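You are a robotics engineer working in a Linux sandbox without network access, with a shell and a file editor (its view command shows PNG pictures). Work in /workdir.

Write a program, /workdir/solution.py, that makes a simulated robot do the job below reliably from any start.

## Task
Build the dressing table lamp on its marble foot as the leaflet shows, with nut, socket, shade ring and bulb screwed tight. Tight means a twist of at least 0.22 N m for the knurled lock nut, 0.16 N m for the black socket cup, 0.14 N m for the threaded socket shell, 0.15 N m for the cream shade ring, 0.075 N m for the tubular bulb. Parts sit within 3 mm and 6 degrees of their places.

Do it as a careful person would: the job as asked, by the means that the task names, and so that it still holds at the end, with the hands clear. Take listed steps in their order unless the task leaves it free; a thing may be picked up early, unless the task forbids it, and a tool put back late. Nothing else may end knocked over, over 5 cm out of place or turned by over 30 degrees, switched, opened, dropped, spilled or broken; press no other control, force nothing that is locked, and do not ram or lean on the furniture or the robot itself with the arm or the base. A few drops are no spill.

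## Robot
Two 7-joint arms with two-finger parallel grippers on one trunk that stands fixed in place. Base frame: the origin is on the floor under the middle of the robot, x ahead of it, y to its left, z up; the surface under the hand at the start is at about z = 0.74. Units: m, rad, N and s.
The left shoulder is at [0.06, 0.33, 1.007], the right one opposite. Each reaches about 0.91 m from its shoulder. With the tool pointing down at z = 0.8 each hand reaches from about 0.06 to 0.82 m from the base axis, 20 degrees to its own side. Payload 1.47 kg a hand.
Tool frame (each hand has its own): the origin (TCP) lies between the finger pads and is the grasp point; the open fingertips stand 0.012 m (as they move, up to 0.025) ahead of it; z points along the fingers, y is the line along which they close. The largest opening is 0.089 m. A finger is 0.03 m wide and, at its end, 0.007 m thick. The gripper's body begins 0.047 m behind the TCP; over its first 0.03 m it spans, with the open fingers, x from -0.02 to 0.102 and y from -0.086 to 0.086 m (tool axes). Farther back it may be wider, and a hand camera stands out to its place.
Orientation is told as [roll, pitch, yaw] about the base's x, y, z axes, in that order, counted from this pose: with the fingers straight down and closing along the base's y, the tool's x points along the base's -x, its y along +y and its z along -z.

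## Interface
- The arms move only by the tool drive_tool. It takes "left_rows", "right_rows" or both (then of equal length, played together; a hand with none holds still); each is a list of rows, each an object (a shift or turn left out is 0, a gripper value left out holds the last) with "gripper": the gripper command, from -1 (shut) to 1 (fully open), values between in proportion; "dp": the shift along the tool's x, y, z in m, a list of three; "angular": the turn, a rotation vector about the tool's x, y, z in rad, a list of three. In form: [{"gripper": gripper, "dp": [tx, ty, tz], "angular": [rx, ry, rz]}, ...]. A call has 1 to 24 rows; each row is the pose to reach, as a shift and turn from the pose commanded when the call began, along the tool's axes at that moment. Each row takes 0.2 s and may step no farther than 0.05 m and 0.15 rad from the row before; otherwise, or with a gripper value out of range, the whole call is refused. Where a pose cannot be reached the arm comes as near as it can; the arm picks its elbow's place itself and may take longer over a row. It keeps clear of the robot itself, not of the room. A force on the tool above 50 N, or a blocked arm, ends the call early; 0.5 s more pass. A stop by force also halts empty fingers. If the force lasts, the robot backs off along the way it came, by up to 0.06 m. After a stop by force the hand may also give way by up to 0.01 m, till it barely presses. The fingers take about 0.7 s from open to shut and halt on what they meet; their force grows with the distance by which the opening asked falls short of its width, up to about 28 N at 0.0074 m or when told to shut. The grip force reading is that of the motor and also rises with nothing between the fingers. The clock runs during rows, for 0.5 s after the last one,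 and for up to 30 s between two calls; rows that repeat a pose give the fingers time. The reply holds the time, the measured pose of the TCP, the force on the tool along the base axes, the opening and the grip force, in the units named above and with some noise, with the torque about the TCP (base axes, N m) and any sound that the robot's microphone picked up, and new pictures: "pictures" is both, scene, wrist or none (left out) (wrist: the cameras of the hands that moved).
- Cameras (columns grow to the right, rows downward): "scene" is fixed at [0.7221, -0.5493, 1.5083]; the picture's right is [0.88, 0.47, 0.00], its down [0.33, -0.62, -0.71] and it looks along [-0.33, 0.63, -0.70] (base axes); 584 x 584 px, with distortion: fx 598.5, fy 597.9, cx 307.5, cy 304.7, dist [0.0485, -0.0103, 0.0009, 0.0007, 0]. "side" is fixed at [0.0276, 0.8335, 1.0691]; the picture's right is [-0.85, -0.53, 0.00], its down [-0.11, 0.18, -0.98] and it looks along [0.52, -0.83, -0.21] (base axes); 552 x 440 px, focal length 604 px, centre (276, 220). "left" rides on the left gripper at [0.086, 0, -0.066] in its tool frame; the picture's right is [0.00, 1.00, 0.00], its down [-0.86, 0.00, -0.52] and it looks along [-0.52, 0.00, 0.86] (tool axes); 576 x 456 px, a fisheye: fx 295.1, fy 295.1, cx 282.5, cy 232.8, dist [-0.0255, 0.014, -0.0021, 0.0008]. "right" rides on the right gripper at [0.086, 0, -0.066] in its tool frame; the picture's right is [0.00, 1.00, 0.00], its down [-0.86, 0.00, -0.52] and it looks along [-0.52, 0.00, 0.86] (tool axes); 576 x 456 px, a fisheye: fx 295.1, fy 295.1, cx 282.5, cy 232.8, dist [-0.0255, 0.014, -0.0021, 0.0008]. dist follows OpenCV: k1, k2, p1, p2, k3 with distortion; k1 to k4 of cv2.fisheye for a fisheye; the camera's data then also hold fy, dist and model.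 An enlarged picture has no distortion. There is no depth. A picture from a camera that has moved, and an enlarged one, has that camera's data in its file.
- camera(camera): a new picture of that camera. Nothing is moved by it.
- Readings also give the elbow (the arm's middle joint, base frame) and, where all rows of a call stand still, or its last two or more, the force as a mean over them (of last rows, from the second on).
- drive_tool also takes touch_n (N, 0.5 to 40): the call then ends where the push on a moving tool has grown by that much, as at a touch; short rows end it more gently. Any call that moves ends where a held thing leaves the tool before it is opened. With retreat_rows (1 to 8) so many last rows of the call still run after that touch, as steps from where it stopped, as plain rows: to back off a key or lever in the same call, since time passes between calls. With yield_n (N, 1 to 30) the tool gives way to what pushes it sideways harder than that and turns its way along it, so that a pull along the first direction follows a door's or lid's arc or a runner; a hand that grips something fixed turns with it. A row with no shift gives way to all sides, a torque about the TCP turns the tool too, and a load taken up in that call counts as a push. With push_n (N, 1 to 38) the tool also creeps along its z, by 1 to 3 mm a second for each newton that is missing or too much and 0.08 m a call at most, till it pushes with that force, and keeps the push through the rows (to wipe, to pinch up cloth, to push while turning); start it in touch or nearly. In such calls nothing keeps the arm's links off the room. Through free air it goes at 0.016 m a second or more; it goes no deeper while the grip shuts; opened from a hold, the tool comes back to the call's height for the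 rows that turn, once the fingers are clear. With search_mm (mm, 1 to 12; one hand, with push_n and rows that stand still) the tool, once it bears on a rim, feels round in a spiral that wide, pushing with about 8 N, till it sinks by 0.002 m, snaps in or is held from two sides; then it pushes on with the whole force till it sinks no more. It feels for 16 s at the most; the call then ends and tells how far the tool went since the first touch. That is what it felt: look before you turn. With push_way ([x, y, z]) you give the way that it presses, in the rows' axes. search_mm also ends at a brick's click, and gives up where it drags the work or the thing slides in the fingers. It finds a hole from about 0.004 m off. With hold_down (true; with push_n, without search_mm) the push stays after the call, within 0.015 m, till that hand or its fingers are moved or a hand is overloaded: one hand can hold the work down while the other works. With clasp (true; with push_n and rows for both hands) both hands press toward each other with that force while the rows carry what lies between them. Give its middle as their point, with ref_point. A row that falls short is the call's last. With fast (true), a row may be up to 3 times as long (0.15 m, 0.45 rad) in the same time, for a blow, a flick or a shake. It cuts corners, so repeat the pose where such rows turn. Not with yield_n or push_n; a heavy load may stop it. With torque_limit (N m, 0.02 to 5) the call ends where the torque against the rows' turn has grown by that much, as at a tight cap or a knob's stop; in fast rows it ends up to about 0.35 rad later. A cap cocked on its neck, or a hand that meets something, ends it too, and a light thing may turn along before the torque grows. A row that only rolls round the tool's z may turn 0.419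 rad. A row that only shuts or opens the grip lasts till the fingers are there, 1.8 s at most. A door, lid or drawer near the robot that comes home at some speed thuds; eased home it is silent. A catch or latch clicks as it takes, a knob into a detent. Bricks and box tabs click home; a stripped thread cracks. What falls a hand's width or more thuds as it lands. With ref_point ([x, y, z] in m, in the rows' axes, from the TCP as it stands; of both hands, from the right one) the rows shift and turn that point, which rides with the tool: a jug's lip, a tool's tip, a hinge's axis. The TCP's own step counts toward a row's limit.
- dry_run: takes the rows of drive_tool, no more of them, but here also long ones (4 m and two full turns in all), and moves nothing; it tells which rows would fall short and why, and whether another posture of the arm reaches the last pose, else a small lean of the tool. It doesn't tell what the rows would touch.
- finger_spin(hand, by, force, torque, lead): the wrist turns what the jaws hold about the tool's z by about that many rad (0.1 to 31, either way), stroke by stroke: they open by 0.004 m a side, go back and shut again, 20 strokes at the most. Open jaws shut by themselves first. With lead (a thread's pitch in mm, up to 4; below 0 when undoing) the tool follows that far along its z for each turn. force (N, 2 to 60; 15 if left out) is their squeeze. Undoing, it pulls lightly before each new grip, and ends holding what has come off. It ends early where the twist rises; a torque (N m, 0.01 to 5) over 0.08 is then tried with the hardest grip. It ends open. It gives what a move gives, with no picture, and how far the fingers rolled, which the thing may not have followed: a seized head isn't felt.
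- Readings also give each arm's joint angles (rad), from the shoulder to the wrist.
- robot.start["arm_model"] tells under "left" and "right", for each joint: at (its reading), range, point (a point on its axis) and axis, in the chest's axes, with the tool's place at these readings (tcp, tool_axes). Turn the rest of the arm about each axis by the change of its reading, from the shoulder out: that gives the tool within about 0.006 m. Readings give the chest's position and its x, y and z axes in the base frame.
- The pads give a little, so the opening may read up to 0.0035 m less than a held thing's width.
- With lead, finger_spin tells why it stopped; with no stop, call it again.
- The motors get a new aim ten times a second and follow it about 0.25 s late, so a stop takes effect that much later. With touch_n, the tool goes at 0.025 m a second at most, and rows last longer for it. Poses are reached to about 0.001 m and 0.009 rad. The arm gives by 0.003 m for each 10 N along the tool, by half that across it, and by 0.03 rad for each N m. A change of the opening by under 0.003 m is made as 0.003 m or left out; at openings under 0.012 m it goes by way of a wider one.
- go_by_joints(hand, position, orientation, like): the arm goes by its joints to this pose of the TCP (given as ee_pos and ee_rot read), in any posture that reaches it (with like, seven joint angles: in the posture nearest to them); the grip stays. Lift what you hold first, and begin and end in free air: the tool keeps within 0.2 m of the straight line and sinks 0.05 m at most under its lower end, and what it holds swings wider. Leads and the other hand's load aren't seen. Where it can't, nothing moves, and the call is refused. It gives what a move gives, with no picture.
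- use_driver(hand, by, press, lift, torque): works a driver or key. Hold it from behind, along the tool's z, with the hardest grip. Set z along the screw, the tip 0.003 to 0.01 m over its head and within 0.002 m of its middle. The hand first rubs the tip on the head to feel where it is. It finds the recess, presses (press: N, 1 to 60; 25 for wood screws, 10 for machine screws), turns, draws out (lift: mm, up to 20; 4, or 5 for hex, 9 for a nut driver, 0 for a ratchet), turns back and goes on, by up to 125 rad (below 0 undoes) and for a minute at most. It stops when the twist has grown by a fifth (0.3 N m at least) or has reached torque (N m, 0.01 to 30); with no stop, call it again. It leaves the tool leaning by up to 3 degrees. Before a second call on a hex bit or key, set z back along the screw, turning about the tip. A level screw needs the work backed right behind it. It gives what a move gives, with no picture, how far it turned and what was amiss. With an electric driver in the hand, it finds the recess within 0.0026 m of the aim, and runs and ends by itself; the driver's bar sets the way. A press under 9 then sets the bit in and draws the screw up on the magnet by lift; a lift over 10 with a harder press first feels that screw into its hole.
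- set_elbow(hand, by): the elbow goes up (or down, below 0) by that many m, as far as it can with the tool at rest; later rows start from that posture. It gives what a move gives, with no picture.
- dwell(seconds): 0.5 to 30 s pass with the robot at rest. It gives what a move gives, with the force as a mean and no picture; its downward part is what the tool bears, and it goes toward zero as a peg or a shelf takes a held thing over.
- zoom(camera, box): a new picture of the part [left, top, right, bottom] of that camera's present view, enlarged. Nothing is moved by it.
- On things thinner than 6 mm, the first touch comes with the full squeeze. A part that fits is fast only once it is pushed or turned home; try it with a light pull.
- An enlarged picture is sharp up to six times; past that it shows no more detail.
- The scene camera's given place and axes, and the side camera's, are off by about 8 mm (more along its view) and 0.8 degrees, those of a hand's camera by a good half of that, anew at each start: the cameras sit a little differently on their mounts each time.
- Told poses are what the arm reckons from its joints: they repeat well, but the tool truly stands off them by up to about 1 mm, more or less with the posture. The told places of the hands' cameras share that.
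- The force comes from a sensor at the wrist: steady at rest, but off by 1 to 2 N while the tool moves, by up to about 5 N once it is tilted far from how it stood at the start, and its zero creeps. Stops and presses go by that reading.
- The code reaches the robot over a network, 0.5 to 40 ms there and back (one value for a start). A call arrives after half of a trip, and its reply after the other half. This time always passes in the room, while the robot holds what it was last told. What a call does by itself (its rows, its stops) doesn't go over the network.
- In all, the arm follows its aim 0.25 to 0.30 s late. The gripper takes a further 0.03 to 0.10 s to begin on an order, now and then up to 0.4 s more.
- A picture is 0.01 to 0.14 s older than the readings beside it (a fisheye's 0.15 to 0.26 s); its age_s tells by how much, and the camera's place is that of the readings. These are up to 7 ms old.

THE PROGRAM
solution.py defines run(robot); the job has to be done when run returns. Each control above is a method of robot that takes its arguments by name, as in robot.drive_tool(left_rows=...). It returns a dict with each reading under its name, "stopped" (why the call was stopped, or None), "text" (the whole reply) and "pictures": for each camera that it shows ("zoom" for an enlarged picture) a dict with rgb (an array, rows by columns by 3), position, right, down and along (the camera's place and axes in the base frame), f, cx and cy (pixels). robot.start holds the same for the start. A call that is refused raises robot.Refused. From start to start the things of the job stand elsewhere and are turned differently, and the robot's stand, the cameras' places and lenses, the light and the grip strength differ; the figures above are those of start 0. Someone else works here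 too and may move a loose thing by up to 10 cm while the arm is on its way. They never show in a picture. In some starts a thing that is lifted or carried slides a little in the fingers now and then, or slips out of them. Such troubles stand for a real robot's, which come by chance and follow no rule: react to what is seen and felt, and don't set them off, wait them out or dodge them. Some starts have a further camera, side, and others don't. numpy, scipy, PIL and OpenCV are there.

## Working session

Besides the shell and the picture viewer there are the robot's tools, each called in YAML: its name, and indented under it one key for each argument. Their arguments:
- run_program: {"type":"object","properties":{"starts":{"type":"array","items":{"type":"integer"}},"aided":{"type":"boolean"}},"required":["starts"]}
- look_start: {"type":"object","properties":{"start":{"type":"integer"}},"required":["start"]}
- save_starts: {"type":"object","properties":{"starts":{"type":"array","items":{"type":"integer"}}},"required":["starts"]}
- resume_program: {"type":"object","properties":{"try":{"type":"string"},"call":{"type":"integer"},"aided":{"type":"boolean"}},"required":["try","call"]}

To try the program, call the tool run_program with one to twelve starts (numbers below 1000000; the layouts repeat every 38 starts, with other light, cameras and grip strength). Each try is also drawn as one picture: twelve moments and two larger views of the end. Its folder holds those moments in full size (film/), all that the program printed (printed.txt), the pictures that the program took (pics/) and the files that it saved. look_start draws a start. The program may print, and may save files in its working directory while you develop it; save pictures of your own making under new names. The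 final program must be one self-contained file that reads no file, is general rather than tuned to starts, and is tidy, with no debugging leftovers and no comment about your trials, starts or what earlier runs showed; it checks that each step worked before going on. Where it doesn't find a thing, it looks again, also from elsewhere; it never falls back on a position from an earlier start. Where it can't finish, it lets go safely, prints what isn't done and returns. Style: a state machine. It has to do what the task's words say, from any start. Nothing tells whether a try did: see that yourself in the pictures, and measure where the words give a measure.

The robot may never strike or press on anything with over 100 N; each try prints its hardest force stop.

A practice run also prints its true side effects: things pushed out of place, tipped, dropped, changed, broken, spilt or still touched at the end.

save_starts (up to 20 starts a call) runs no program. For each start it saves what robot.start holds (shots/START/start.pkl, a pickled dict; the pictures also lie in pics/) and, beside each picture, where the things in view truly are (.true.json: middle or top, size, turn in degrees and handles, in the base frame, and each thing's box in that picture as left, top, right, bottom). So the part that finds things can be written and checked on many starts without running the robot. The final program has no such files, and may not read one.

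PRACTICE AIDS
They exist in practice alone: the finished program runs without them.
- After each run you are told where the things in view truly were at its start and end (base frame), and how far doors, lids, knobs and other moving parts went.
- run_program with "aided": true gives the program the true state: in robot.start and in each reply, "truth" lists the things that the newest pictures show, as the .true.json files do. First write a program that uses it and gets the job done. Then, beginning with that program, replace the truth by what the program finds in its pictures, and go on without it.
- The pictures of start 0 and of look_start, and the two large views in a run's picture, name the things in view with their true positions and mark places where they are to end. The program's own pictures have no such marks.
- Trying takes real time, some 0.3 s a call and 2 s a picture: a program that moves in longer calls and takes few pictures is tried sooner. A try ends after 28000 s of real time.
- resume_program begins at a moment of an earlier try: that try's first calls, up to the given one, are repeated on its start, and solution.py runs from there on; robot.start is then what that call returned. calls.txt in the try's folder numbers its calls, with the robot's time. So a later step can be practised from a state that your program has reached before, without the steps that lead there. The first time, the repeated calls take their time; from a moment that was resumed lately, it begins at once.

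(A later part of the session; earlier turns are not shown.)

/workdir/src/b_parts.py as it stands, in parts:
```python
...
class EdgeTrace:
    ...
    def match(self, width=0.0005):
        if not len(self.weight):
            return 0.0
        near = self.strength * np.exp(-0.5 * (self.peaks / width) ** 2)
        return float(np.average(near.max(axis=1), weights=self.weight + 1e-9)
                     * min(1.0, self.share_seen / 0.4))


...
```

run_program:
  starts: [228,231,233,234,246,248,254,256,259,260,262,263]

```text
start 228: the program ran to its end; ended at 1415 s after 568 calls; force stops 0; side effects: none; picture: runs/028_start228/film.png
truly, at the start (base frame, m): brass plinth middle [0.343, 0.305, 0.755], turned -90.0 degrees; teal ceramic ball middle [0.489, 0.205, 0.767], turned 116.0 degrees; brass spacer middle [0.342, 0.243, 0.754], turned 88.0 degrees; walnut drum middle [0.582, 0.282, 0.758], turned 157.0 degrees; brass spacer middle [0.287, 0.239, 0.751], turned -28.0 degrees; pink ceramic bead middle [0.305, 0.161, 0.76], turned 177.0 degrees; porcelain core middle [0.255, -0.038, 0.751], turned -87.0 degrees; brass gallery dish middle [0.347, -0.254, 0.752], turned -149.0 degrees; amber glass chimney middle [0.59, -0.048, 0.791], turned -172.0 degrees; brass crown middle [0.59, 0.072, 0.763], turned 180.0 degrees; knurled lock nut middle [0.436, 0.299, 0.754], turned -92.0 degrees; black socket cup middle [0.612, 0.133, 0.752], turned -84.0 degrees; threaded socket shell middle [0.425, -0.122, 0.767], turned -90.0 degrees; cream shade ring middle [0.354, -0.154, 0.758], turned 175.0 degrees; tubular bulb middle [0.57, -0.133, 0.783], turned -132.0 degrees; marble lamp foot middle [0.443, 0.065, 0.825], turned -90.0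 degrees
truly, at the end (base frame, m): brass plinth middle [0.442, 0.064, 0.781], turned 74.0 degrees; teal ceramic ball middle [0.441, 0.064, 0.805], turned 115.0 degrees; brass spacer middle [0.442, 0.064, 0.828], turned 161.0 degrees; walnut drum middle [0.442, 0.065, 0.842], turned 149.0 degrees; brass spacer middle [0.442, 0.064, 0.856], turned -64.0 degrees; pink ceramic bead middle [0.442, 0.064, 0.872], turned 177.0 degrees; porcelain core middle [0.442, 0.064, 0.925], turned -85.0 degrees; brass gallery dish middle [0.442, 0.065, 0.928], turned -141.0 degrees; amber glass chimney middle [0.442, 0.064, 0.968], turned -172.0 degrees; brass crown middle [0.443, 0.064, 1.018], turned 180.0 degrees; knurled lock nut middle [0.442, 0.064, 0.888], turned -162.0 degrees; black socket cup middle [0.442, 0.064, 0.906], turned -80.0 degrees; threaded socket shell middle [0.442, 0.064, 0.931], turned -84.0 degrees; cream shade ring middle [0.442, 0.064, 0.935], turned 166.0 degrees; tubular bulb middle [0.442, 0.064, 0.964], turned -137.0 degrees; yellow t-shirt middle [0.6, -0.478, 0.775], its own corners (two of the hem, then the upper outer ends) [[0.573, -0.436, 0.741], [0.61, -0.476, 0.741], [0.573, -0.591, 0.741], [0.564, -0.508, 0.741]], the middle of its top edge [0.579, -0.51, 0.798], 16% lying open
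Trouble: the brass plinth is hard to come by.
Trouble: the brass plinth is hard to come by.
Trouble: the brass spacer has slid in the fingers.
Trouble: the socket cup is not to be seen in its place.
The lamp is built.

start 231: the program ran to its end; ended at 1280 s after 535 calls; force stops 0; side effects: none; picture: runs/028_start231/film.png
truly, at the start (base frame, m): brass plinth middle [0.425, 0.114, 0.755], turned -26.0 degrees; teal ceramic ball middle [0.634, 0.137, 0.767], turned -89.0 degrees; brass spacer middle [0.351, 0.089, 0.754], turned 47.0 degrees; walnut drum middle [0.626, -0.076, 0.758], turned 41.0 degrees; brass spacer middle [0.553, 0.031, 0.754], turned 137.0 degrees; pink ceramic bead middle [0.504, 0.163, 0.76], turned -150.0 degrees; porcelain core middle [0.391, -0.215, 0.769], turned 148.0 degrees; brass gallery dish middle [0.522, -0.324, 0.754], turned -90.0 degrees; amber glass chimney middle [0.64, -0.172, 0.791], turned -141.0 degrees; brass crown middle [0.351, -0.046, 0.763], turned 146.0 degrees; knurled lock nut middle [0.355, 0.029, 0.754], turned -108.0 degrees; black socket cup middle [0.542, -0.203, 0.761], turned -29.0 degrees; threaded socket shell middle [0.622, -0.353, 0.767], turned 106.0 degrees; cream shade ring middle [0.585, -0.272, 0.758], turned 178.0 degrees; tubular bulb middle [0.662, -0.303, 0.774], turned -59.0 degrees; marble lamp foot middle [0.493, -0.085, 0.825], turned -90.0 degrees
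truly, at the end (base frame, m): brass plinth middle [0.493, -0.086, 0.781], turned 19.0 degrees; teal ceramic ball middle [0.493, -0.085, 0.805], turned -124.0 degrees; brass spacer middle [0.493, -0.085, 0.856], turned 47.0 degrees; walnut drum middle [0.494, -0.085, 0.842], turned 44.0 degrees; brass spacer middle [0.493, -0.085, 0.828], turned 176.0 degrees; pink ceramic bead middle [0.494, -0.085, 0.872], turned -150.0 degrees; porcelain core middle [0.493, -0.085, 0.925], turned 146.0 degrees; brass gallery dish middle [0.494, -0.086, 0.928], turned -91.0 degrees; amber glass chimney middle [0.493, -0.086, 0.968], turned -141.0 degrees; brass crown middle [0.493, -0.086, 1.018], turned 145.0 degrees; knurled lock nut middle [0.493, -0.085, 0.888], turned -130.0 degrees; black socket cup middle [0.493, -0.085, 0.906], turned -29.0 degrees; threaded socket shell middle [0.493, -0.085, 0.931], turned 106.0 degrees; cream shade ring middle [0.493, -0.085, 0.935], turned 165.0 degrees; tubular bulb middle [0.493, -0.085, 0.964], turned -63.0 degrees
Trouble: the teal ball has slipped out of the fingers.
Trouble: the teal ball is not where it was.
Trouble: the teal ball is not where it was.
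Trouble: the teal ball is hard to come by.
Trouble: the brass spacer has slipped out of the fingers.
The lamp is built.

start 233: the program ran to its end; ended at 1367 s after 549 calls; force stops 0; side effects: none; picture: runs/028_start233/film.png
truly, at the start (base frame, m): brass plinth middle [0.239, 0.249, 0.754], turned 4.0 degrees; teal ceramic ball middle [0.56, 0.145, 0.763], turned 48.0 degrees; brass spacer middle [0.267, 0.019, 0.754], turned 168.0 degrees; walnut drum middle [0.548, 0.015, 0.757], turned -107.0 degrees; brass spacer middle [0.552, 0.216, 0.75], turned 60.0 degrees; pink ceramic bead middle [0.335, 0.203, 0.76], turned 145.0 degrees; porcelain core middle [0.534, -0.135, 0.769], turned 46.0 degrees; brass gallery dish middle [0.31, -0.208, 0.754], turned -179.0 degrees; amber glass chimney middle [0.611, -0.079, 0.764], turned 82.0 degrees; brass crown middle [0.466, 0.169, 0.763], turned -169.0 degrees; knurled lock nut middle [0.278, 0.109, 0.754], turned 170.0 degrees; black socket cup middle [0.275, -0.081, 0.761], turned -111.0 degrees; threaded socket shell middle [0.429, -0.165, 0.767], turned 134.0 degrees; cream shade ring middle [0.555, -0.222, 0.755], turned 76.0 degrees; tubular bulb middle [0.557, -0.276, 0.774], turned 12.0 degrees; marble lamp foot middle [0.393, 0.015, 0.825], turned -90.0 degrees
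truly, at the end (base frame, m): brass plinth middle [0.393, 0.016, 0.781], turned -43.0 degrees; teal ceramic ball middle [0.392, 0.015, 0.805], turned -62.0 degrees; brass spacer middle [0.393, 0.015, 0.828], turned 178.0 degrees; walnut drum middle [0.392, 0.016, 0.842], turned -13.0 degrees; brass spacer middle [0.393, 0.015, 0.856], turned 53.0 degrees; pink ceramic bead middle [0.393, 0.016, 0.872], turned 144.0 degrees; porcelain core middle [0.393, 0.015, 0.925], turned 68.0 degrees; brass gallery dish middle [0.393, 0.016, 0.928], turned 178.0 degrees; amber glass chimney middle [0.393, 0.014, 0.968], turned 53.0 degrees; brass crown middle [0.393, 0.015, 1.018], turned -168.0 degrees; knurled lock nut middle [0.393, 0.015, 0.888], turned 139.0 degrees; black socket cup middle [0.393, 0.015, 0.906], turned -107.0 degrees; threaded socket shell middle [0.393, 0.015, 0.931], turned 135.0 degrees; cream shade ring middle [0.393, 0.015, 0.935], turned 103.0 degrees; tubular bulb middle [0.393, 0.015, 0.964], turned 1.0 degrees; yellow t-shirt middle [0.55, -0.528, 0.775], its own corners (two of the hem, then the upper outer ends) [[0.524, -0.486, 0.741], [0.561, -0.525, 0.741], [0.523, -0.641, 0.741], [0.514, -0.558, 0.741]], the middle of its top edge [0.529, -0.56, 0.798], 16% lying open
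Trouble: the right arm fell short.
Trouble: the brass plinth is not where it was.
The lamp is built.

start 234: the program ran to its end; ended at 1369 s after 553 calls; force stops 0; side effects: none; picture: runs/028_start234/film.png
truly, at the start (base frame, m): brass plinth middle [0.255, 0.047, 0.755], turned 138.0 degrees; teal ceramic ball middle [0.531, 0.052, 0.767], turned 153.0 degrees; brass spacer middle [0.318, 0.039, 0.754], turned 77.0 degrees; walnut drum middle [0.282, 0.128, 0.758], turned 174.0 degrees; brass spacer middle [0.391, 0.133, 0.754], turned -49.0 degrees; pink ceramic bead middle [0.443, 0.092, 0.76], turned -14.0 degrees; porcelain core middle [0.27, -0.184, 0.769], turned 75.0 degrees; brass gallery dish middle [0.311, -0.347, 0.754], turned 88.0 degrees; amber glass chimney middle [0.542, -0.171, 0.791], turned -177.0 degrees; brass crown middle [0.508, -0.055, 0.763], turned -90.0 degrees; knurled lock nut middle [0.254, -0.046, 0.754], turned -47.0 degrees; black socket cup middle [0.189, -0.109, 0.752], turned 29.0 degrees; threaded socket shell middle [0.518, -0.435, 0.754], turned 171.0 degrees; cream shade ring middle [0.503, -0.244, 0.758], turned 107.0 degrees; tubular bulb middle [0.426, -0.337, 0.783], turned -149.0 degrees; marble lamp foot middle [0.393, -0.085, 0.825], turned -90.0 degrees
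truly, at the end (base frame, m): brass plinth middle [0.393, -0.085, 0.781], turned 137.0 degrees; teal ceramic ball middle [0.393, -0.085, 0.805], turned 153.0 degrees; brass spacer middle [0.393, -0.085, 0.856], turned 76.0 degrees; walnut drum middle [0.393, -0.085, 0.842], turned 173.0 degrees; brass spacer middle [0.393, -0.085, 0.828], turned -49.0 degrees; pink ceramic bead middle [0.393, -0.085, 0.872], turned -16.0 degrees; porcelain core middle [0.393, -0.085, 0.925], turned 90.0 degrees; brass gallery dish middle [0.393, -0.085, 0.928], turned 91.0 degrees; amber glass chimney middle [0.393, -0.085, 0.968], turned -178.0 degrees; brass crown middle [0.394, -0.084, 1.018], turned -90.0 degrees; knurled lock nut middle [0.393, -0.085, 0.888], turned -65.0 degrees; black socket cup middle [0.393, -0.085, 0.906], turned 95.0 degrees; threaded socket shell middle [0.393, -0.085, 0.931], turned 87.0 degrees; cream shade ring middle [0.393, -0.085, 0.935], turned 99.0 degrees; tubular bulb middle [0.393, -0.085, 0.964], turned -154.0 degrees; yellow t-shirt middle [0.55, -0.628, 0.775], its own corners (two of the hem, then the upper outer ends) [[0.524, -0.586, 0.741], [0.561, -0.625, 0.741], [0.523, -0.741, 0.741], [0.514, -0.658, 0.741]], the middle of its top edge [0.529, -0.66, 0.798], 16% lying open
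Trouble: the fingers missed the socket shell.
Trouble: the socket shell is not where it was.
Trouble: the socket shell is hard to come by.
The lamp is built.

start 246: the program ran to its end; ended at 1252 s after 478 calls; force stops 0; side effects: none; picture: runs/028_start246/film.png
truly, at the start (base frame, m): brass plinth middle [0.453, 0.158, 0.755], turned 38.0 degrees; teal ceramic ball middle [0.528, -0.051, 0.767], turned 174.0 degrees; brass spacer middle [0.484, 0.036, 0.754], turned 89.0 degrees; walnut drum middle [0.549, 0.118, 0.756], turned 147.0 degrees; brass spacer middle [0.263, 0.169, 0.754], turned 55.0 degrees; pink ceramic bead middle [0.255, -0.014, 0.76], turned 60.0 degrees; porcelain core middle [0.59, -0.155, 0.751], turned 77.0 degrees; brass gallery dish middle [0.288, -0.356, 0.754], turned -59.0 degrees; amber glass chimney middle [0.44, -0.219, 0.791], turned 67.0 degrees; brass crown middle [0.352, 0.152, 0.763], turned -27.0 degrees; knurled lock nut middle [0.542, 0.043, 0.754], turned 122.0 degrees; black socket cup middle [0.352, -0.195, 0.761], turned 5.0 degrees; threaded socket shell middle [0.278, -0.259, 0.767], turned 162.0 degrees; cream shade ring middle [0.509, -0.295, 0.758], turned -170.0 degrees; tubular bulb middle [0.513, -0.411, 0.774], turned -52.0 degrees; marble lamp foot middle [0.393, -0.085, 0.825], turned -90.0 degrees
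truly, at the end (base frame, m): brass plinth middle [0.392, -0.085, 0.781], turned 39.0 degrees; teal ceramic ball middle [0.393, -0.085, 0.805], turned 174.0 degrees; brass spacer middle [0.393, -0.085, 0.828], turned 89.0 degrees; walnut drum middle [0.393, -0.085, 0.842], turned 162.0 degrees; brass spacer middle [0.393, -0.085, 0.856], turned 54.0 degrees; pink ceramic bead middle [0.393, -0.085, 0.872], turned 59.0 degrees; porcelain core middle [0.393, -0.085, 0.925], turned 0.0 degrees; brass gallery dish middle [0.393, -0.085, 0.928], turned -54.0 degrees; amber glass chimney middle [0.393, -0.084, 0.968], turned 67.0 degrees; brass crown middle [0.393, -0.084, 1.018], turned -27.0 degrees; knurled lock nut middle [0.393, -0.085, 0.888], turned 104.0 degrees; black socket cup middle [0.393, -0.085, 0.906], turned 5.0 degrees; threaded socket shell middle [0.393, -0.085, 0.931], turned 166.0 degrees; cream shade ring middle [0.393, -0.085, 0.935], turned -179.0 degrees; tubular bulb middle [0.393, -0.085, 0.964], turned -57.0 degrees; yellow t-shirt middle [0.55, -0.628, 0.775], its own corners (two of the hem, then the upper outer ends) [[0.524, -0.586, 0.741], [0.561, -0.625, 0.741], [0.523, -0.741, 0.741], [0.514, -0.658, 0.741]], the middle of its top edge [0.529, -0.66, 0.798], 16% lying open
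The lamp is built.

start 248: the program ran to its end; ended at 1347 s after 527 calls; force stops 0; side effects: none; picture: runs/028_start248/film.png
truly, at the start (base frame, m): brass plinth middle [0.286, 0.212, 0.753], turned -55.0 degrees; teal ceramic ball middle [0.283, 0.31, 0.764], turned 61.0 degrees; brass spacer middle [0.378, 0.299, 0.754], turned -1.0 degrees; walnut drum middle [0.568, 0.099, 0.758], turned -94.0 degrees; brass spacer middle [0.461, 0.329, 0.754], turned -55.0 degrees; pink ceramic bead middle [0.398, 0.187, 0.76], turned 1.0 degrees; porcelain core middle [0.31, -0.058, 0.769], turned 41.0 degrees; brass gallery dish middle [0.403, -0.166, 0.754], turned 158.0 degrees; amber glass chimney middle [0.645, -0.08, 0.763], turned 71.0 degrees; brass crown middle [0.6, 0.277, 0.761], turned 71.0 degrees; knurled lock nut middle [0.606, 0.155, 0.749], turned 82.0 degrees; black socket cup middle [0.466, -0.048, 0.761], turned -174.0 degrees; threaded socket shell middle [0.54, -0.149, 0.767], turned 10.0 degrees; cream shade ring middle [0.319, -0.306, 0.749], turned -86.0 degrees; tubular bulb middle [0.556, -0.208, 0.783], turned 5.0 degrees; marble lamp foot middle [0.443, 0.065, 0.825], turned -90.0 degrees
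truly, at the end (base frame, m): brass plinth middle [0.442, 0.065, 0.781], turned -81.0 degrees; teal ceramic ball middle [0.444, 0.065, 0.805], turned -115.0 degrees; brass spacer middle [0.444, 0.065, 0.828], turned -1.0 degrees; walnut drum middle [0.444, 0.065, 0.842], turned -95.0 degrees; brass spacer middle [0.443, 0.065, 0.856], turned -55.0 degrees; pink ceramic bead middle [0.444, 0.065, 0.872], turned 0.0 degrees; porcelain core middle [0.443, 0.065, 0.925], turned 1.0 degrees; brass gallery dish middle [0.443, 0.065, 0.928], turned 152.0 degrees; amber glass chimney middle [0.444, 0.065, 0.968], turned 20.0 degrees; brass crown middle [0.444, 0.065, 1.018], turned -169.0 degrees; knurled lock nut middle [0.443, 0.065, 0.888], turned -119.0 degrees; black socket cup middle [0.443, 0.065, 0.906], turned -174.0 degrees; threaded socket shell middle [0.443, 0.065, 0.931], turned 6.0 degrees; cream shade ring middle [0.443, 0.065, 0.935], turned -95.0 degrees; tubular bulb middle [0.443, 0.065, 0.964], turned 0.0 degrees; yellow t-shirt middle [0.6, -0.478, 0.775], its own corners (two of the hem, then the upper outer ends) [[0.574, -0.436, 0.741], [0.611, -0.475, 0.741], [0.573, -0.591, 0.741], [0.564, -0.508, 0.741]], the middle of its top edge [0.579, -0.51, 0.798], 16% lying open
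Trouble: the teal ball is not where it was.
The lamp is built.

start 254: the program ran to its end; ended at 1260 s after 486 calls; force stops 0; side effects: none; picture: runs/028_start254/film.png
truly, at the start (base frame, m): brass plinth middle [0.403, 0.138, 0.755], turned -49.0 degrees; teal ceramic ball middle [0.261, 0.101, 0.767], turned -75.0 degrees; brass spacer middle [0.245, 0.272, 0.754], turned 75.0 degrees; walnut drum middle [0.548, 0.255, 0.757], turned -103.0 degrees; brass spacer middle [0.488, 0.183, 0.754], turned 113.0 degrees; pink ceramic bead middle [0.594, 0.146, 0.751], turned -12.0 degrees; porcelain core middle [0.224, -0.01, 0.76], turned 43.0 degrees; brass gallery dish middle [0.286, -0.246, 0.754], turned 152.0 degrees; amber glass chimney middle [0.512, -0.055, 0.791], turned -135.0 degrees; brass crown middle [0.335, 0.232, 0.763], turned -106.0 degrees; knurled lock nut middle [0.328, 0.121, 0.754], turned -94.0 degrees; black socket cup middle [0.229, -0.141, 0.752], turned -123.0 degrees; threaded socket shell middle [0.48, -0.191, 0.767], turned -172.0 degrees; cream shade ring middle [0.552, -0.146, 0.756], turned 49.0 degrees; tubular bulb middle [0.563, -0.209, 0.774], turned 98.0 degrees; marble lamp foot middle [0.393, 0.015, 0.825], turned -90.0 degrees
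truly, at the end (base frame, m): brass plinth middle [0.393, 0.015, 0.781], turned -49.0 degrees; teal ceramic ball middle [0.393, 0.015, 0.805], turned -74.0 degrees; brass spacer middle [0.393, 0.015, 0.856], turned 75.0 degrees; walnut drum middle [0.393, 0.015, 0.842], turned -111.0 degrees; brass spacer middle [0.394, 0.015, 0.828], turned 114.0 degrees; pink ceramic bead middle [0.393, 0.015, 0.872], turned -13.0 degrees; porcelain core middle [0.393, 0.015, 0.925], turned 56.0 degrees; brass gallery dish middle [0.393, 0.014, 0.928], turned 140.0 degrees; amber glass chimney middle [0.393, 0.015, 0.968], turned -135.0 degrees; brass crown middle [0.393, 0.015, 1.018], turned -106.0 degrees; knurled lock nut middle [0.393, 0.015, 0.888], turned -32.0 degrees; black socket cup middle [0.393, 0.015, 0.906], turned -119.0 degrees; threaded socket shell middle [0.393, 0.015, 0.931], turned -175.0 degrees; cream shade ring middle [0.393, 0.015, 0.935], turned 131.0 degrees; tubular bulb middle [0.393, 0.015, 0.964], turned 88.0 degrees; yellow t-shirt middle [0.55, -0.528, 0.775], its own corners (two of the hem, then the upper outer ends) [[0.523, -0.486, 0.741], [0.56, -0.526, 0.741], [0.523, -0.641, 0.741], [0.514, -0.558, 0.741]], the middle of its top edge [0.529, -0.56, 0.798], 16% lying open
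Trouble: the lock nut is not where it was.
The lamp is built.

start 256: the program ran to its end; ended at 1333 s after 542 calls; force stops 0; side effects: none; picture: runs/028_start256/film.png
truly, at the start (base frame, m): brass plinth middle [0.343, 0.105, 0.755], turned -90.0 degrees; teal ceramic ball middle [0.566, 0.006, 0.767], turned -143.0 degrees; brass spacer middle [0.294, -0.136, 0.754], turned -83.0 degrees; walnut drum middle [0.496, 0.104, 0.758], turned -148.0 degrees; brass spacer middle [0.296, 0.051, 0.754], turned 111.0 degrees; pink ceramic bead middle [0.404, 0.029, 0.76], turned -156.0 degrees; porcelain core middle [0.573, -0.262, 0.769], turned -83.0 degrees; brass gallery dish middle [0.314, -0.341, 0.754], turned 145.0 degrees; amber glass chimney middle [0.653, -0.173, 0.764], turned 91.0 degrees; brass crown middle [0.602, -0.083, 0.76], turned 87.0 degrees; knurled lock nut middle [0.325, -0.029, 0.754], turned -148.0 degrees; black socket cup middle [0.275, -0.238, 0.752], turned 113.0 degrees; threaded socket shell middle [0.609, -0.344, 0.758], turned -133.0 degrees; cream shade ring middle [0.426, -0.355, 0.758], turned 32.0 degrees; tubular bulb middle [0.326, -0.44, 0.783], turned -27.0 degrees; marble lamp foot middle [0.443, -0.135, 0.825], turned -90.0 degrees
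truly, at the end (base frame, m): brass plinth middle [0.443, -0.135, 0.781], turned -30.0 degrees; teal ceramic ball middle [0.443, -0.135, 0.805], turned -144.0 degrees; brass spacer middle [0.444, -0.135, 0.856], turned -84.0 degrees; walnut drum middle [0.444, -0.135, 0.842], turned -149.0 degrees; brass spacer middle [0.443, -0.135, 0.828], turned 110.0 degrees; pink ceramic bead middle [0.443, -0.135, 0.872], turned -157.0 degrees; porcelain core middle [0.443, -0.135, 0.925], turned 23.0 degrees; brass gallery dish middle [0.444, -0.135, 0.928], turned -151.0 degrees; amber glass chimney middle [0.444, -0.135, 0.968], turned -157.0 degrees; brass crown middle [0.444, -0.135, 1.018], turned 104.0 degrees; knurled lock nut middle [0.443, -0.135, 0.888], turned -171.0 degrees; black socket cup middle [0.443, -0.135, 0.906], turned 118.0 degrees; threaded socket shell middle [0.443, -0.135, 0.931], turned -133.0 degrees; cream shade ring middle [0.443, -0.135, 0.935], turned 17.0 degrees; tubular bulb middle [0.443, -0.135, 0.964], turned -32.0 degrees
Trouble: the porcelain core did not go down.
Trouble: the gallery dish is not where it was.
Trouble: there is no free way for the right arm.
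The lamp is built.

start 259: the program ran to its end; ended at 1240 s after 482 calls; force stops 0; side effects: none; picture: runs/028_start259/film.png
truly, at the start (base frame, m): brass plinth middle [0.316, 0.255, 0.755], turned 89.0 degrees; teal ceramic ball middle [0.48, 0.207, 0.767], turned 180.0 degrees; brass spacer middle [0.264, 0.184, 0.754], turned -75.0 degrees; walnut drum middle [0.36, 0.13, 0.758], turned 5.0 degrees; brass spacer middle [0.261, 0.124, 0.754], turned 1.0 degrees; pink ceramic bead middle [0.394, 0.277, 0.76], turned -142.0 degrees; porcelain core middle [0.251, 0.009, 0.769], turned -60.0 degrees; brass gallery dish middle [0.344, -0.239, 0.754], turned -167.0 degrees; amber glass chimney middle [0.496, -0.128, 0.791], turned -159.0 degrees; brass crown middle [0.559, 0.161, 0.759], turned 52.0 degrees; knurled lock nut middle [0.412, 0.214, 0.754], turned 102.0 degrees; black socket cup middle [0.513, -0.005, 0.761], turned 163.0 degrees; threaded socket shell middle [0.266, -0.314, 0.762], turned -19.0 degrees; cream shade ring middle [0.537, -0.294, 0.756], turned 70.0 degrees; tubular bulb middle [0.348, -0.146, 0.783], turned 163.0 degrees; marble lamp foot middle [0.393, 0.015, 0.825], turned -90.0 degrees
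truly, at the end (base frame, m): brass plinth middle [0.392, 0.015, 0.781], turned 88.0 degrees; teal ceramic ball middle [0.392, 0.015, 0.805], turned 180.0 degrees; brass spacer middle [0.393, 0.015, 0.856], turned -75.0 degrees; walnut drum middle [0.393, 0.014, 0.842], turned 4.0 degrees; brass spacer middle [0.393, 0.015, 0.828], turned 0.0 degrees; pink ceramic bead middle [0.393, 0.015, 0.872], turned -142.0 degrees; porcelain core middle [0.393, 0.015, 0.925], turned -106.0 degrees; brass gallery dish middle [0.393, 0.014, 0.928], turned -180.0 degrees; amber glass chimney middle [0.394, 0.015, 0.968], turned -158.0 degrees; brass crown middle [0.393, 0.015, 1.018], turned 100.0 degrees; knurled lock nut middle [0.393, 0.015, 0.888], turned 85.0 degrees; black socket cup middle [0.393, 0.015, 0.906], turned 169.0 degrees; threaded socket shell middle [0.393, 0.015, 0.931], turned -56.0 degrees; cream shade ring middle [0.393, 0.015, 0.935], turned 128.0 degrees; tubular bulb middle [0.393, 0.015, 0.964], turned 157.0 degrees; yellow t-shirt middle [0.55, -0.528, 0.775], its own corners (two of the hem, then the upper outer ends) [[0.524, -0.486, 0.741], [0.561, -0.525, 0.741], [0.523, -0.641, 0.741], [0.514, -0.558, 0.741]], the middle of its top edge [0.529, -0.56, 0.798], 16% lying open
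The lamp is built.

start 260: the program ran to its end; ended at 1242 s after 497 calls; force stops 0; side effects: none; picture: runs/028_start260/film.png
truly, at the start (base frame, m): brass plinth middle [0.356, 0.218, 0.755], turned -81.0 degrees; teal ceramic ball middle [0.522, 0.104, 0.767], turned -77.0 degrees; brass spacer middle [0.275, 0.054, 0.754], turned 179.0 degrees; walnut drum middle [0.49, 0.185, 0.758], turned -169.0 degrees; brass spacer middle [0.557, 0.191, 0.745], turned -105.0 degrees; pink ceramic bead middle [0.254, 0.175, 0.76], turned -89.0 degrees; porcelain core middle [0.224, 0.108, 0.76], turned 141.0 degrees; brass gallery dish middle [0.433, -0.195, 0.754], turned 135.0 degrees; amber glass chimney middle [0.54, -0.115, 0.791], turned 135.0 degrees; brass crown middle [0.551, -0.03, 0.761], turned -8.0 degrees; knurled lock nut middle [0.291, 0.099, 0.754], turned 147.0 degrees; black socket cup middle [0.323, -0.148, 0.761], turned 136.0 degrees; threaded socket shell middle [0.379, -0.272, 0.767], turned 135.0 degrees; cream shade ring middle [0.471, -0.361, 0.754], turned 7.0 degrees; tubular bulb middle [0.331, -0.207, 0.783], turned -141.0 degrees; marble lamp foot middle [0.393, -0.035, 0.825], turned -90.0 degrees
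truly, at the end (base frame, m): brass plinth middle [0.393, -0.035, 0.781], turned -81.0 degrees; teal ceramic ball middle [0.393, -0.036, 0.805], turned -78.0 degrees; brass spacer middle [0.394, -0.036, 0.856], turned 173.0 degrees; walnut drum middle [0.393, -0.036, 0.842], turned -169.0 degrees; brass spacer middle [0.394, -0.036, 0.828], turned -106.0 degrees; pink ceramic bead middle [0.394, -0.036, 0.872], turned -90.0 degrees; porcelain core middle [0.393, -0.035, 0.925], turned 134.0 degrees; brass gallery dish middle [0.394, -0.035, 0.928], turned 130.0 degrees; amber glass chimney middle [0.394, -0.036, 0.968], turned 134.0 degrees; brass crown middle [0.393, -0.036, 1.018], turned -17.0 degrees; knurled lock nut middle [0.393, -0.035, 0.888], turned 130.0 degrees; black socket cup middle [0.393, -0.035, 0.906], turned 139.0 degrees; threaded socket shell middle [0.393, -0.035, 0.931], turned 132.0 degrees; cream shade ring middle [0.393, -0.035, 0.935], turned 63.0 degrees; tubular bulb middle [0.393, -0.035, 0.964], turned -147.0 degrees; yellow t-shirt middle [0.55, -0.578, 0.775], its own corners (two of the hem, then the upper outer ends) [[0.524, -0.536, 0.741], [0.561, -0.575, 0.741], [0.523, -0.691, 0.741], [0.514, -0.608, 0.741]], the middle of its top edge [0.529, -0.61, 0.798], 16% lying open
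The lamp is built.

start 262: the program ran to its end; ended at 1190 s after 463 calls; force stops 0; side effects: none; picture: runs/028_start262/film.png
truly, at the start (base frame, m): brass plinth middle [0.293, 0.305, 0.755], turned -90.0 degrees; teal ceramic ball middle [0.473, 0.215, 0.767], turned -90.0 degrees; brass spacer middle [0.267, 0.112, 0.754], turned -39.0 degrees; walnut drum middle [0.502, 0.31, 0.758], turned -158.0 degrees; brass spacer middle [0.547, 0.187, 0.752], turned -101.0 degrees; pink ceramic bead middle [0.314, 0.218, 0.76], turned 74.0 degrees; porcelain core middle [0.532, -0.065, 0.769], turned 101.0 degrees; brass gallery dish middle [0.302, -0.208, 0.754], turned -127.0 degrees; amber glass chimney middle [0.447, -0.068, 0.791], turned 67.0 degrees; brass crown middle [0.519, 0.126, 0.763], turned -64.0 degrees; knurled lock nut middle [0.378, 0.262, 0.754], turned -7.0 degrees; black socket cup middle [0.246, -0.016, 0.761], turned 24.0 degrees; threaded socket shell middle [0.325, -0.113, 0.767], turned -175.0 degrees; cream shade ring middle [0.444, -0.254, 0.756], turned -78.0 degrees; tubular bulb middle [0.493, -0.138, 0.783], turned -67.0 degrees; marble lamp foot middle [0.393, 0.065, 0.825], turned -90.0 degrees
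truly, at the end (base frame, m): brass plinth middle [0.393, 0.065, 0.781], turned -90.0 degrees; teal ceramic ball middle [0.393, 0.065, 0.805], turned -90.0 degrees; brass spacer middle [0.394, 0.065, 0.828], turned -39.0 degrees; walnut drum middle [0.394, 0.065, 0.842], turned -158.0 degrees; brass spacer middle [0.394, 0.065, 0.856], turned -84.0 degrees; pink ceramic bead middle [0.394, 0.065, 0.872], turned 74.0 degrees; porcelain core middle [0.393, 0.065, 0.925], turned 118.0 degrees; brass gallery dish middle [0.394, 0.065, 0.928], turned -133.0 degrees; amber glass chimney middle [0.393, 0.065, 0.968], turned 67.0 degrees; brass crown middle [0.393, 0.065, 1.018], turned -63.0 degrees; knurled lock nut middle [0.393, 0.065, 0.888], turned -35.0 degrees; black socket cup middle [0.393, 0.065, 0.906], turned 32.0 degrees; threaded socket shell middle [0.393, 0.065, 0.931], turned -169.0 degrees; cream shade ring middle [0.393, 0.065, 0.935], turned -18.0 degrees; tubular bulb middle [0.393, 0.065, 0.964], turned -64.0 degrees; yellow t-shirt middle [0.55, -0.478, 0.775], its own corners (two of the hem, then the upper outer ends) [[0.524, -0.436, 0.741], [0.561, -0.475, 0.741], [0.523, -0.591, 0.741], [0.514, -0.508, 0.741]], the middle of its top edge [0.529, -0.51, 0.798], 16% lying open
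The lamp is built.

start 263: the program ran to its end; ended at 1278 s after 513 calls; force stops 0; side effects: none; picture: runs/028_start263/film.png
truly, at the start (base frame, m): brass plinth middle [0.253, 0.255, 0.755], turned 105.0 degrees; teal ceramic ball middle [0.509, 0.248, 0.767], turned -27.0 degrees; brass spacer middle [0.405, 0.122, 0.754], turned 180.0 degrees; walnut drum middle [0.379, 0.188, 0.758], turned -32.0 degrees; brass spacer middle [0.315, 0.159, 0.754], turned 111.0 degrees; pink ceramic bead middle [0.552, 0.113, 0.756], turned -130.0 degrees; porcelain core middle [0.337, -0.124, 0.769], turned 85.0 degrees; brass gallery dish middle [0.391, -0.206, 0.754], turned -37.0 degrees; amber glass chimney middle [0.514, -0.13, 0.791], turned 3.0 degrees; brass crown middle [0.554, 0.013, 0.76], turned 116.0 degrees; knurled lock nut middle [0.262, 0.067, 0.754], turned 145.0 degrees; black socket cup middle [0.227, -0.13, 0.752], turned -29.0 degrees; threaded socket shell middle [0.293, -0.135, 0.767], turned -90.0 degrees; cream shade ring middle [0.508, -0.199, 0.758], turned 126.0 degrees; tubular bulb middle [0.428, -0.276, 0.783], turned 93.0 degrees; marble lamp foot middle [0.393, 0.015, 0.825], turned -90.0 degrees
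truly, at the end (base frame, m): brass plinth middle [0.393, 0.015, 0.781], turned 105.0 degrees; teal ceramic ball middle [0.393, 0.015, 0.805], turned -24.0 degrees; brass spacer middle [0.394, 0.015, 0.828], turned 180.0 degrees; walnut drum middle [0.394, 0.015, 0.842], turned -32.0 degrees; brass spacer middle [0.394, 0.015, 0.856], turned 110.0 degrees; pink ceramic bead middle [0.393, 0.015, 0.872], turned -81.0 degrees; porcelain core middle [0.393, 0.015, 0.925], turned 56.0 degrees; brass gallery dish middle [0.394, 0.015, 0.928], turned -37.0 degrees; amber glass chimney middle [0.394, 0.015, 0.968], turned 3.0 degrees; brass crown middle [0.393, 0.015, 1.018], turned -47.0 degrees; knurled lock nut middle [0.393, 0.015, 0.888], turned 124.0 degrees; black socket cup middle [0.393, 0.015, 0.906], turned -29.0 degrees; threaded socket shell middle [0.393, 0.015, 0.931], turned -85.0 degrees; cream shade ring middle [0.393, 0.015, 0.935], turned 103.0 degrees; tubular bulb middle [0.393, 0.015, 0.964], turned 88.0 degrees; yellow t-shirt middle [0.55, -0.528, 0.775], its own corners (two of the hem, then the upper outer ends) [[0.523, -0.486, 0.741], [0.56, -0.526, 0.741], [0.523, -0.641, 0.741], [0.514, -0.558, 0.741]], the middle of its top edge [0.529, -0.56, 0.798], 16% lying open
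Trouble: the brass crown has slipped out of the fingers.
Trouble: the brass crown has slipped out of the fingers.
The lamp is built.
```

```bash
cd /workdir; cat > dev/t50.py <<'EOF'
import re,glob,sys
def wrap(a): return (a+180)%360-180
for f in sorted(glob.glob('/workdir/runs/02[0247]_start*/log.txt')):
    out=[]; pre={}; state=None; tw={}
    for l in open(f):
        m=re.match(r'# ===== (\w+) (.*) troubles',l)
        if m: state=m[1]; nm=m[2].split()[-1] if m[2] else ''
        m=re.match(r'# load (\w+) .* yaw (-?[\d.]+)',l)
        if m and state=='ALIGN': pre[m[1]]=float(m[2])
        m=re.match(r'# TWIST (\w+) [\d.]+ (.*)',l)
        if m: tw[m[1]]=' '.join(x.split(':')[0] for x in m[2].split()[:3])
        m=re.match(r'# lamp (\w+) .* yaw (-?[\d.]+)',l)
        if m and state=='CHECK' and m[1] in('nut','cup','shell','ring','bulb') and m[1] in pre: out.append('%s %+3d%s'%(m[1],wrap(float(m[2])-pre[m[1]]),' (%s)'%tw[m[1]] if m[1] in tw else ''))
    print(f.split('/')[3],' | '.join(out))
EOF
python3 dev/t50.py; for s in 10 14 2 20 24 26 33 7; do grep -h "TWIST" runs/020_start$s/log.txt | grep -v bulb | cut -c9-120 | sed "s/^/$s: /"; done | sort -k2,2 -s
```

```text
020_start10 nut -19 (0.18 0.22 0.23) | cup  -1 (0.22 0.23 0.28) | shell  +0 (0.20 0.18 0.23) | ring -16 (0.20 0.21 0.20) | bulb  -6 (0.03 0.07 0.10)
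020_start14 nut -14 (0.22 0.23 0.21) | cup  +0 (0.23 0.24 0.26) | shell  +0 (0.40) | ring -13 (0.18 0.18 0.20) | bulb  -4 (0.02 0.05 0.10)
020_start2 nut -23 (0.25 0.26 0.25) | cup  +0 (0.20 0.24 0.24) | shell  +0 (0.23 0.22 0.24) | ring -10 (0.21 0.19 0.21) | bulb  -5 (0.04 0.09 0.12)
020_start20 nut -24 (0.26 0.36 0.28) | cup  +2 (0.20 0.23 0.22) | shell  -1 (0.16 0.17 0.24) | ring -12 (0.18 0.19 0.22) | bulb  -6 (0.03 0.06 0.10)
020_start24 nut -21 (0.28 0.22 0.25) | cup  +0 (0.26 0.28 0.27) | shell  +0 (0.22 0.21 0.24) | ring -16 (0.23 0.20 0.23) | bulb  -8 (0.04 0.06 0.11)
020_start26 nut -25 (0.34 0.28 0.29) | cup  +6 (0.20 0.23 0.26) | shell  -1 (0.19 0.22 0.23) | ring -17 (0.18 0.18 0.19) | bulb  -5 (0.03 0.06 0.12)
020_start33 nut -47 (0.26 0.31 0.33) | cup  +1 (0.26 0.23 0.25) | shell  +0 (0.21 0.20 0.22) | ring -14 (0.21 0.19 0.20) | bulb  -6 (0.05 0.08 0.12)
020_start7 nut -22 (0.19 0.21 0.26) | cup  -2 (0.26 0.23 0.26) | shell  +3 (0.22 0.22 0.23) | ring -24 (0.19 0.21 0.23) | bulb  -5 (0.02 0.06 0.11)
022_start11 nut -25 | cup  +5 | shell  +7 | ring -23 | bulb  -2
022_start12 nut -13 | cup +14 | shell  +4 | ring -19 | bulb  -2
022_start25 nut  -6 | cup  +2 | shell  +2 | ring  -4 | bulb  -7
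022_start27 nut -23 | cup +10 | shell  +5 | ring -21 | bulb  -5
022_start28 nut -18 | cup  +7 | shell  +4 | ring  -8 | bulb  -7
022_start29 nut -10 | cup  +9 | shell +11 | ring -11 | bulb -10
022_start30 nut -17 | cup  +8 | shell  -4 | ring -13 | bulb  -5
022_start31 nut -17 | cup  +8 | shell  -1 | ring  -7 | bulb  -6
022_start32 nut -15 | cup  +8 | shell  +1 | ring  -8 | bulb  -5
022_start34 nut -23 | cup  +8 | shell  +0 | ring  -7 | bulb  +2
022_start35 nut -22 | cup  +5 | shell +11 | ring -14 | bulb  -3
022_start9 nut -21 | cup  +9 | shell  +0 | ring -21 | bulb  -9
024_start102 nut -10 | cup  +3 | shell  +5 | ring -11 | bulb  -8
024_start104 nut -14 | cup +10 | shell  +7 | ring  -8 | bulb  -6
024_start108 nut -20 | cup  +9 | shell  +1 | ring  -6 | bulb  -5
024_start109 nut -17 | cup  +3 | shell +10 | ring -10 | bulb  -8
024_start112 nut -14 | cup  +3 | shell  +5 | ring  -7 | bulb  +2
024_start113 
024_start114 nut -22 | cup  +7 | shell +10 | ring -11 | bulb  -7
024_start117 nut -19 | cup  +9 | shell  +7 | ring -16 | bulb  -5
024_start119 nut -14 | cup  +7 | shell  +8 | ring  -8 | bulb  -5
024_start120 nut -18 | cup +10 | shell  +8 | ring  -7 | bulb  -6
024_start132 nut -12 | cup  +6 | shell  +8 | ring -18 | bulb  -3
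024_start134 nut -20 | cup  +7 | shell  +9 | ring  -9 | bulb  -6
027_start153 nut -22 | cup  +5 | shell  +9 | ring  -8 | bulb  +2
027_start154 nut -22 | cup +14 | shell  +4 | ring  -9 | bulb -11
027_start174 nut -24 | cup +15 | shell  +8 | ring  -8 | bulb -12
027_start198 nut -14 | cup +11 | shell  +5 | ring -12 | bulb  -3
027_start202 nut -17 | cup +10 | shell  +0 | ring -14 | bulb  -4
027_start215 nut -15 | cup  +7 | shell  +3 | ring  -9 | bulb  -7
10: cup 0.2 0.22:cu1 0.23:cu2 0.28:cu3 0.28:cu4 0.25:cu5 0.29:cu6 0.28:cu7 0.25:cu9 0.34:cu9
14: cup 0.2 0.23:cu1 0.24:cu2 0.26:cu3 0.24:cu4 0.24:cu5 0.22:cu6 0.25:cu6 0.25:cu7 0.24:cu8 0.25:cu10 0.35:cu10
2: cup 0.2 0.20:cu1 0.24:cu2 0.24:cu3 0.21:cu4 0.26:cu5,fo1 0.19:cu6,fo1 0.26:cu8,fo1 0.22:cu9,fo1 0.41:cu10,fo1
20: cup 0.2 0.20:fo1 0.23:cu1,fo1 0.22:cu3,fo1 0.28:nu1,cu4,fo1 0.26:nu1,cu5,fo1 0.20:nu1,cu6,fo1 0.30:nu1,cu7,fo1
24: cup 0.2 0.26:cu1 0.28:cu2 0.27:cu3 0.25:cu4 0.36:cu5
26: cup 0.2 0.20:cu1 0.23:cu2 0.26:cu3 0.24:cu4 0.30:cu5
33: cup 0.2 0.26:cu1 0.23:cu2 0.25:cu2 0.26:cu4 0.26:cu5 0.27:cu6 0.30:cu7
7: cup 0.2 0.26: 0.23:cu2 0.26:cu3 0.20:cu4 0.27:cu5 0.23:cu6 0.17:cu7 0.25:cu8 0.36:cu9
10: nut 0.27 0.18: 0.22: 0.23: 0.23:nu1 0.17:nu1,fo1 0.24:nu1,fo1 0.22:nu1,fo1 0.09:nu1,fo1 0.18:nu1,fo1 0.17:nu1,fo
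14: nut 0.27 0.22:nu1 0.23:nu1 0.21:nu1 0.17:nu1 0.17:nu2 0.14:nu2 0.13:nu2 0.18:nu2 0.11:nu2 0.17:nu2 0.12:nu2 0.13
2: nut 0.27 0.25: 0.26: 0.25: 0.23:nu1 0.26:nu1 0.21:nu1 0.21:nu1 0.23:nu1 0.19:nu1 0.17:nu2 0.21:nu2 0.19:nu2 0.22
20: nut 0.27 0.26: 0.36: 0.28:nu1 0.30:nu1 0.25:nu1 0.24:nu1 0.21:nu1 0.25:nu2 0.23:nu2 0.20:nu2 0.19:nu2 0.14:nu2 0
24: nut 0.27 0.28: 0.22: 0.25: 0.22: 0.24:nu1 0.22:nu1 0.18:nu1 0.14:nu1 0.17:nu1 0.17:nu1 0.19:nu1 0.12:nu2 0.10:nu
26: nut 0.27 0.34: 0.28:nu1 0.29:nu1 0.27:nu1 0.27:nu1 0.23:nu1 0.22:nu2 0.25:nu2 0.25:nu2 0.23:nu2 0.20:nu2 0.18:nu
33: nut 0.27 0.26: 0.31:nu1 0.33:nu1 0.38:nu1,fo1 0.37:nu1,fo1 0.33:nu1,fo1 0.28:nu2,fo1 0.30:nu2,fo1 0.21:nu2,fo1 0
7: nut 0.27 0.19: 0.21: 0.26: 0.25:nu1 0.29:nu2 0.29:nu3 0.28:nu4 0.31:nu4 0.38:nu5 0.31:nu6 0.38:nu7 0.39:nu8 0.32
10: ring 0.185 0.20:ri1 0.21:sh1,ri2 0.20:sh2,ri3 0.20:sh3,ri4 0.21:sh4,ri5 0.25:sh5,ri6 0.34:sh5,ri6
14: ring 0.185 0.18:sh1,ri1 0.18:sh2,ri2 0.20:sh2,ri3 0.17:sh3,ri4 0.19:sh4,ri5 0.20:sh5,ri6 0.18:sh6,ri7 0.20:sh7,r
2: ring 0.185 0.21:ri1 0.19:sh1,ri2 0.21:sh2,ri3 0.28:sh2,ri4
20: ring 0.185 0.18:ri1 0.19:cu1,sh1,ri2 0.22:cu1,sh1,ri3 0.17:cu1,sh1,ri3 0.18:cu1,sh1,ri3 0.12:cu1,sh1,ri3 0.10:cu
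24: ring 0.185 0.23:sh1,ri1 0.20:sh2,ri2 0.23:sh3,ri3 0.21:sh4,ri4 0.21:sh5,ri6 0.22:sh6,ri7 0.28:sh7,ri7
26: ring 0.185 0.18:sh1,ri1,fo1 0.18:sh2,ri2,fo1 0.19:sh3,ri4,fo1 0.17:sh4,ri5,fo1 0.22:sh4,ri6,fo1 0.22:nu1,cu1,sh5
33: ring 0.185 0.21:sh1,ri1 0.19:sh2,ri2 0.20:sh3,ri3 0.31:sh3,ri4
7: ring 0.185 0.19: 0.21:sh2,ri2 0.23:sh3,ri3 0.21:sh4,ri4 0.24:sh5,ri5 0.23:sh6,ri6 0.22:sh7,ri7 0.23:sh8,ri9 0.46
10: shell 0.175 0.20: 0.18:sh1 0.23:sh2 0.21:sh3 0.20:sh4 0.20:sh4 0.20:sh5 0.22:sh7 0.20:sh8 0.21:sh9 0.23:sh9 0.22
14: shell 0.175 0.40:
2: shell 0.175 0.23:cu1,sh1 0.22:cu1,sh2 0.24:cu1,sh3 0.22:cu1,sh4 0.25:cu1,sh5 0.35:cu1,sh5
20: shell 0.175 0.16:sh1 0.17:sh2 0.24:sh3 0.21:sh4 0.23:sh5 0.24:sh6 0.24:sh7 0.24:sh8 0.23:sh9 0.25:sh10 0.30:cu1,
24: shell 0.175 0.22:cu1,sh1 0.21:cu1,sh2,fo1 0.24:cu1,sh3,fo1 0.22:cu1,sh4,fo1 0.23:cu1,sh5,fo1 0.23:cu1,sh6,fo1 0.
26: shell 0.175 0.19:cu1 0.22:cu1,sh2 0.23:cu1,sh3 0.25:cu1,sh4 0.24:cu1,sh5 0.23:cu1,sh6 0.29:cu1,sh7
33: shell 0.175 0.21: 0.20:sh2 0.22:sh3 0.24:sh3 0.18:sh4 0.24:sh5 0.22:sh5 0.20:sh5 0.19:sh5 0.16:nu1,sh5 0.12:nu1,
7: shell 0.175 0.22:sh1 0.22:sh2 0.23:sh3 0.22:sh4 0.26:sh5
```

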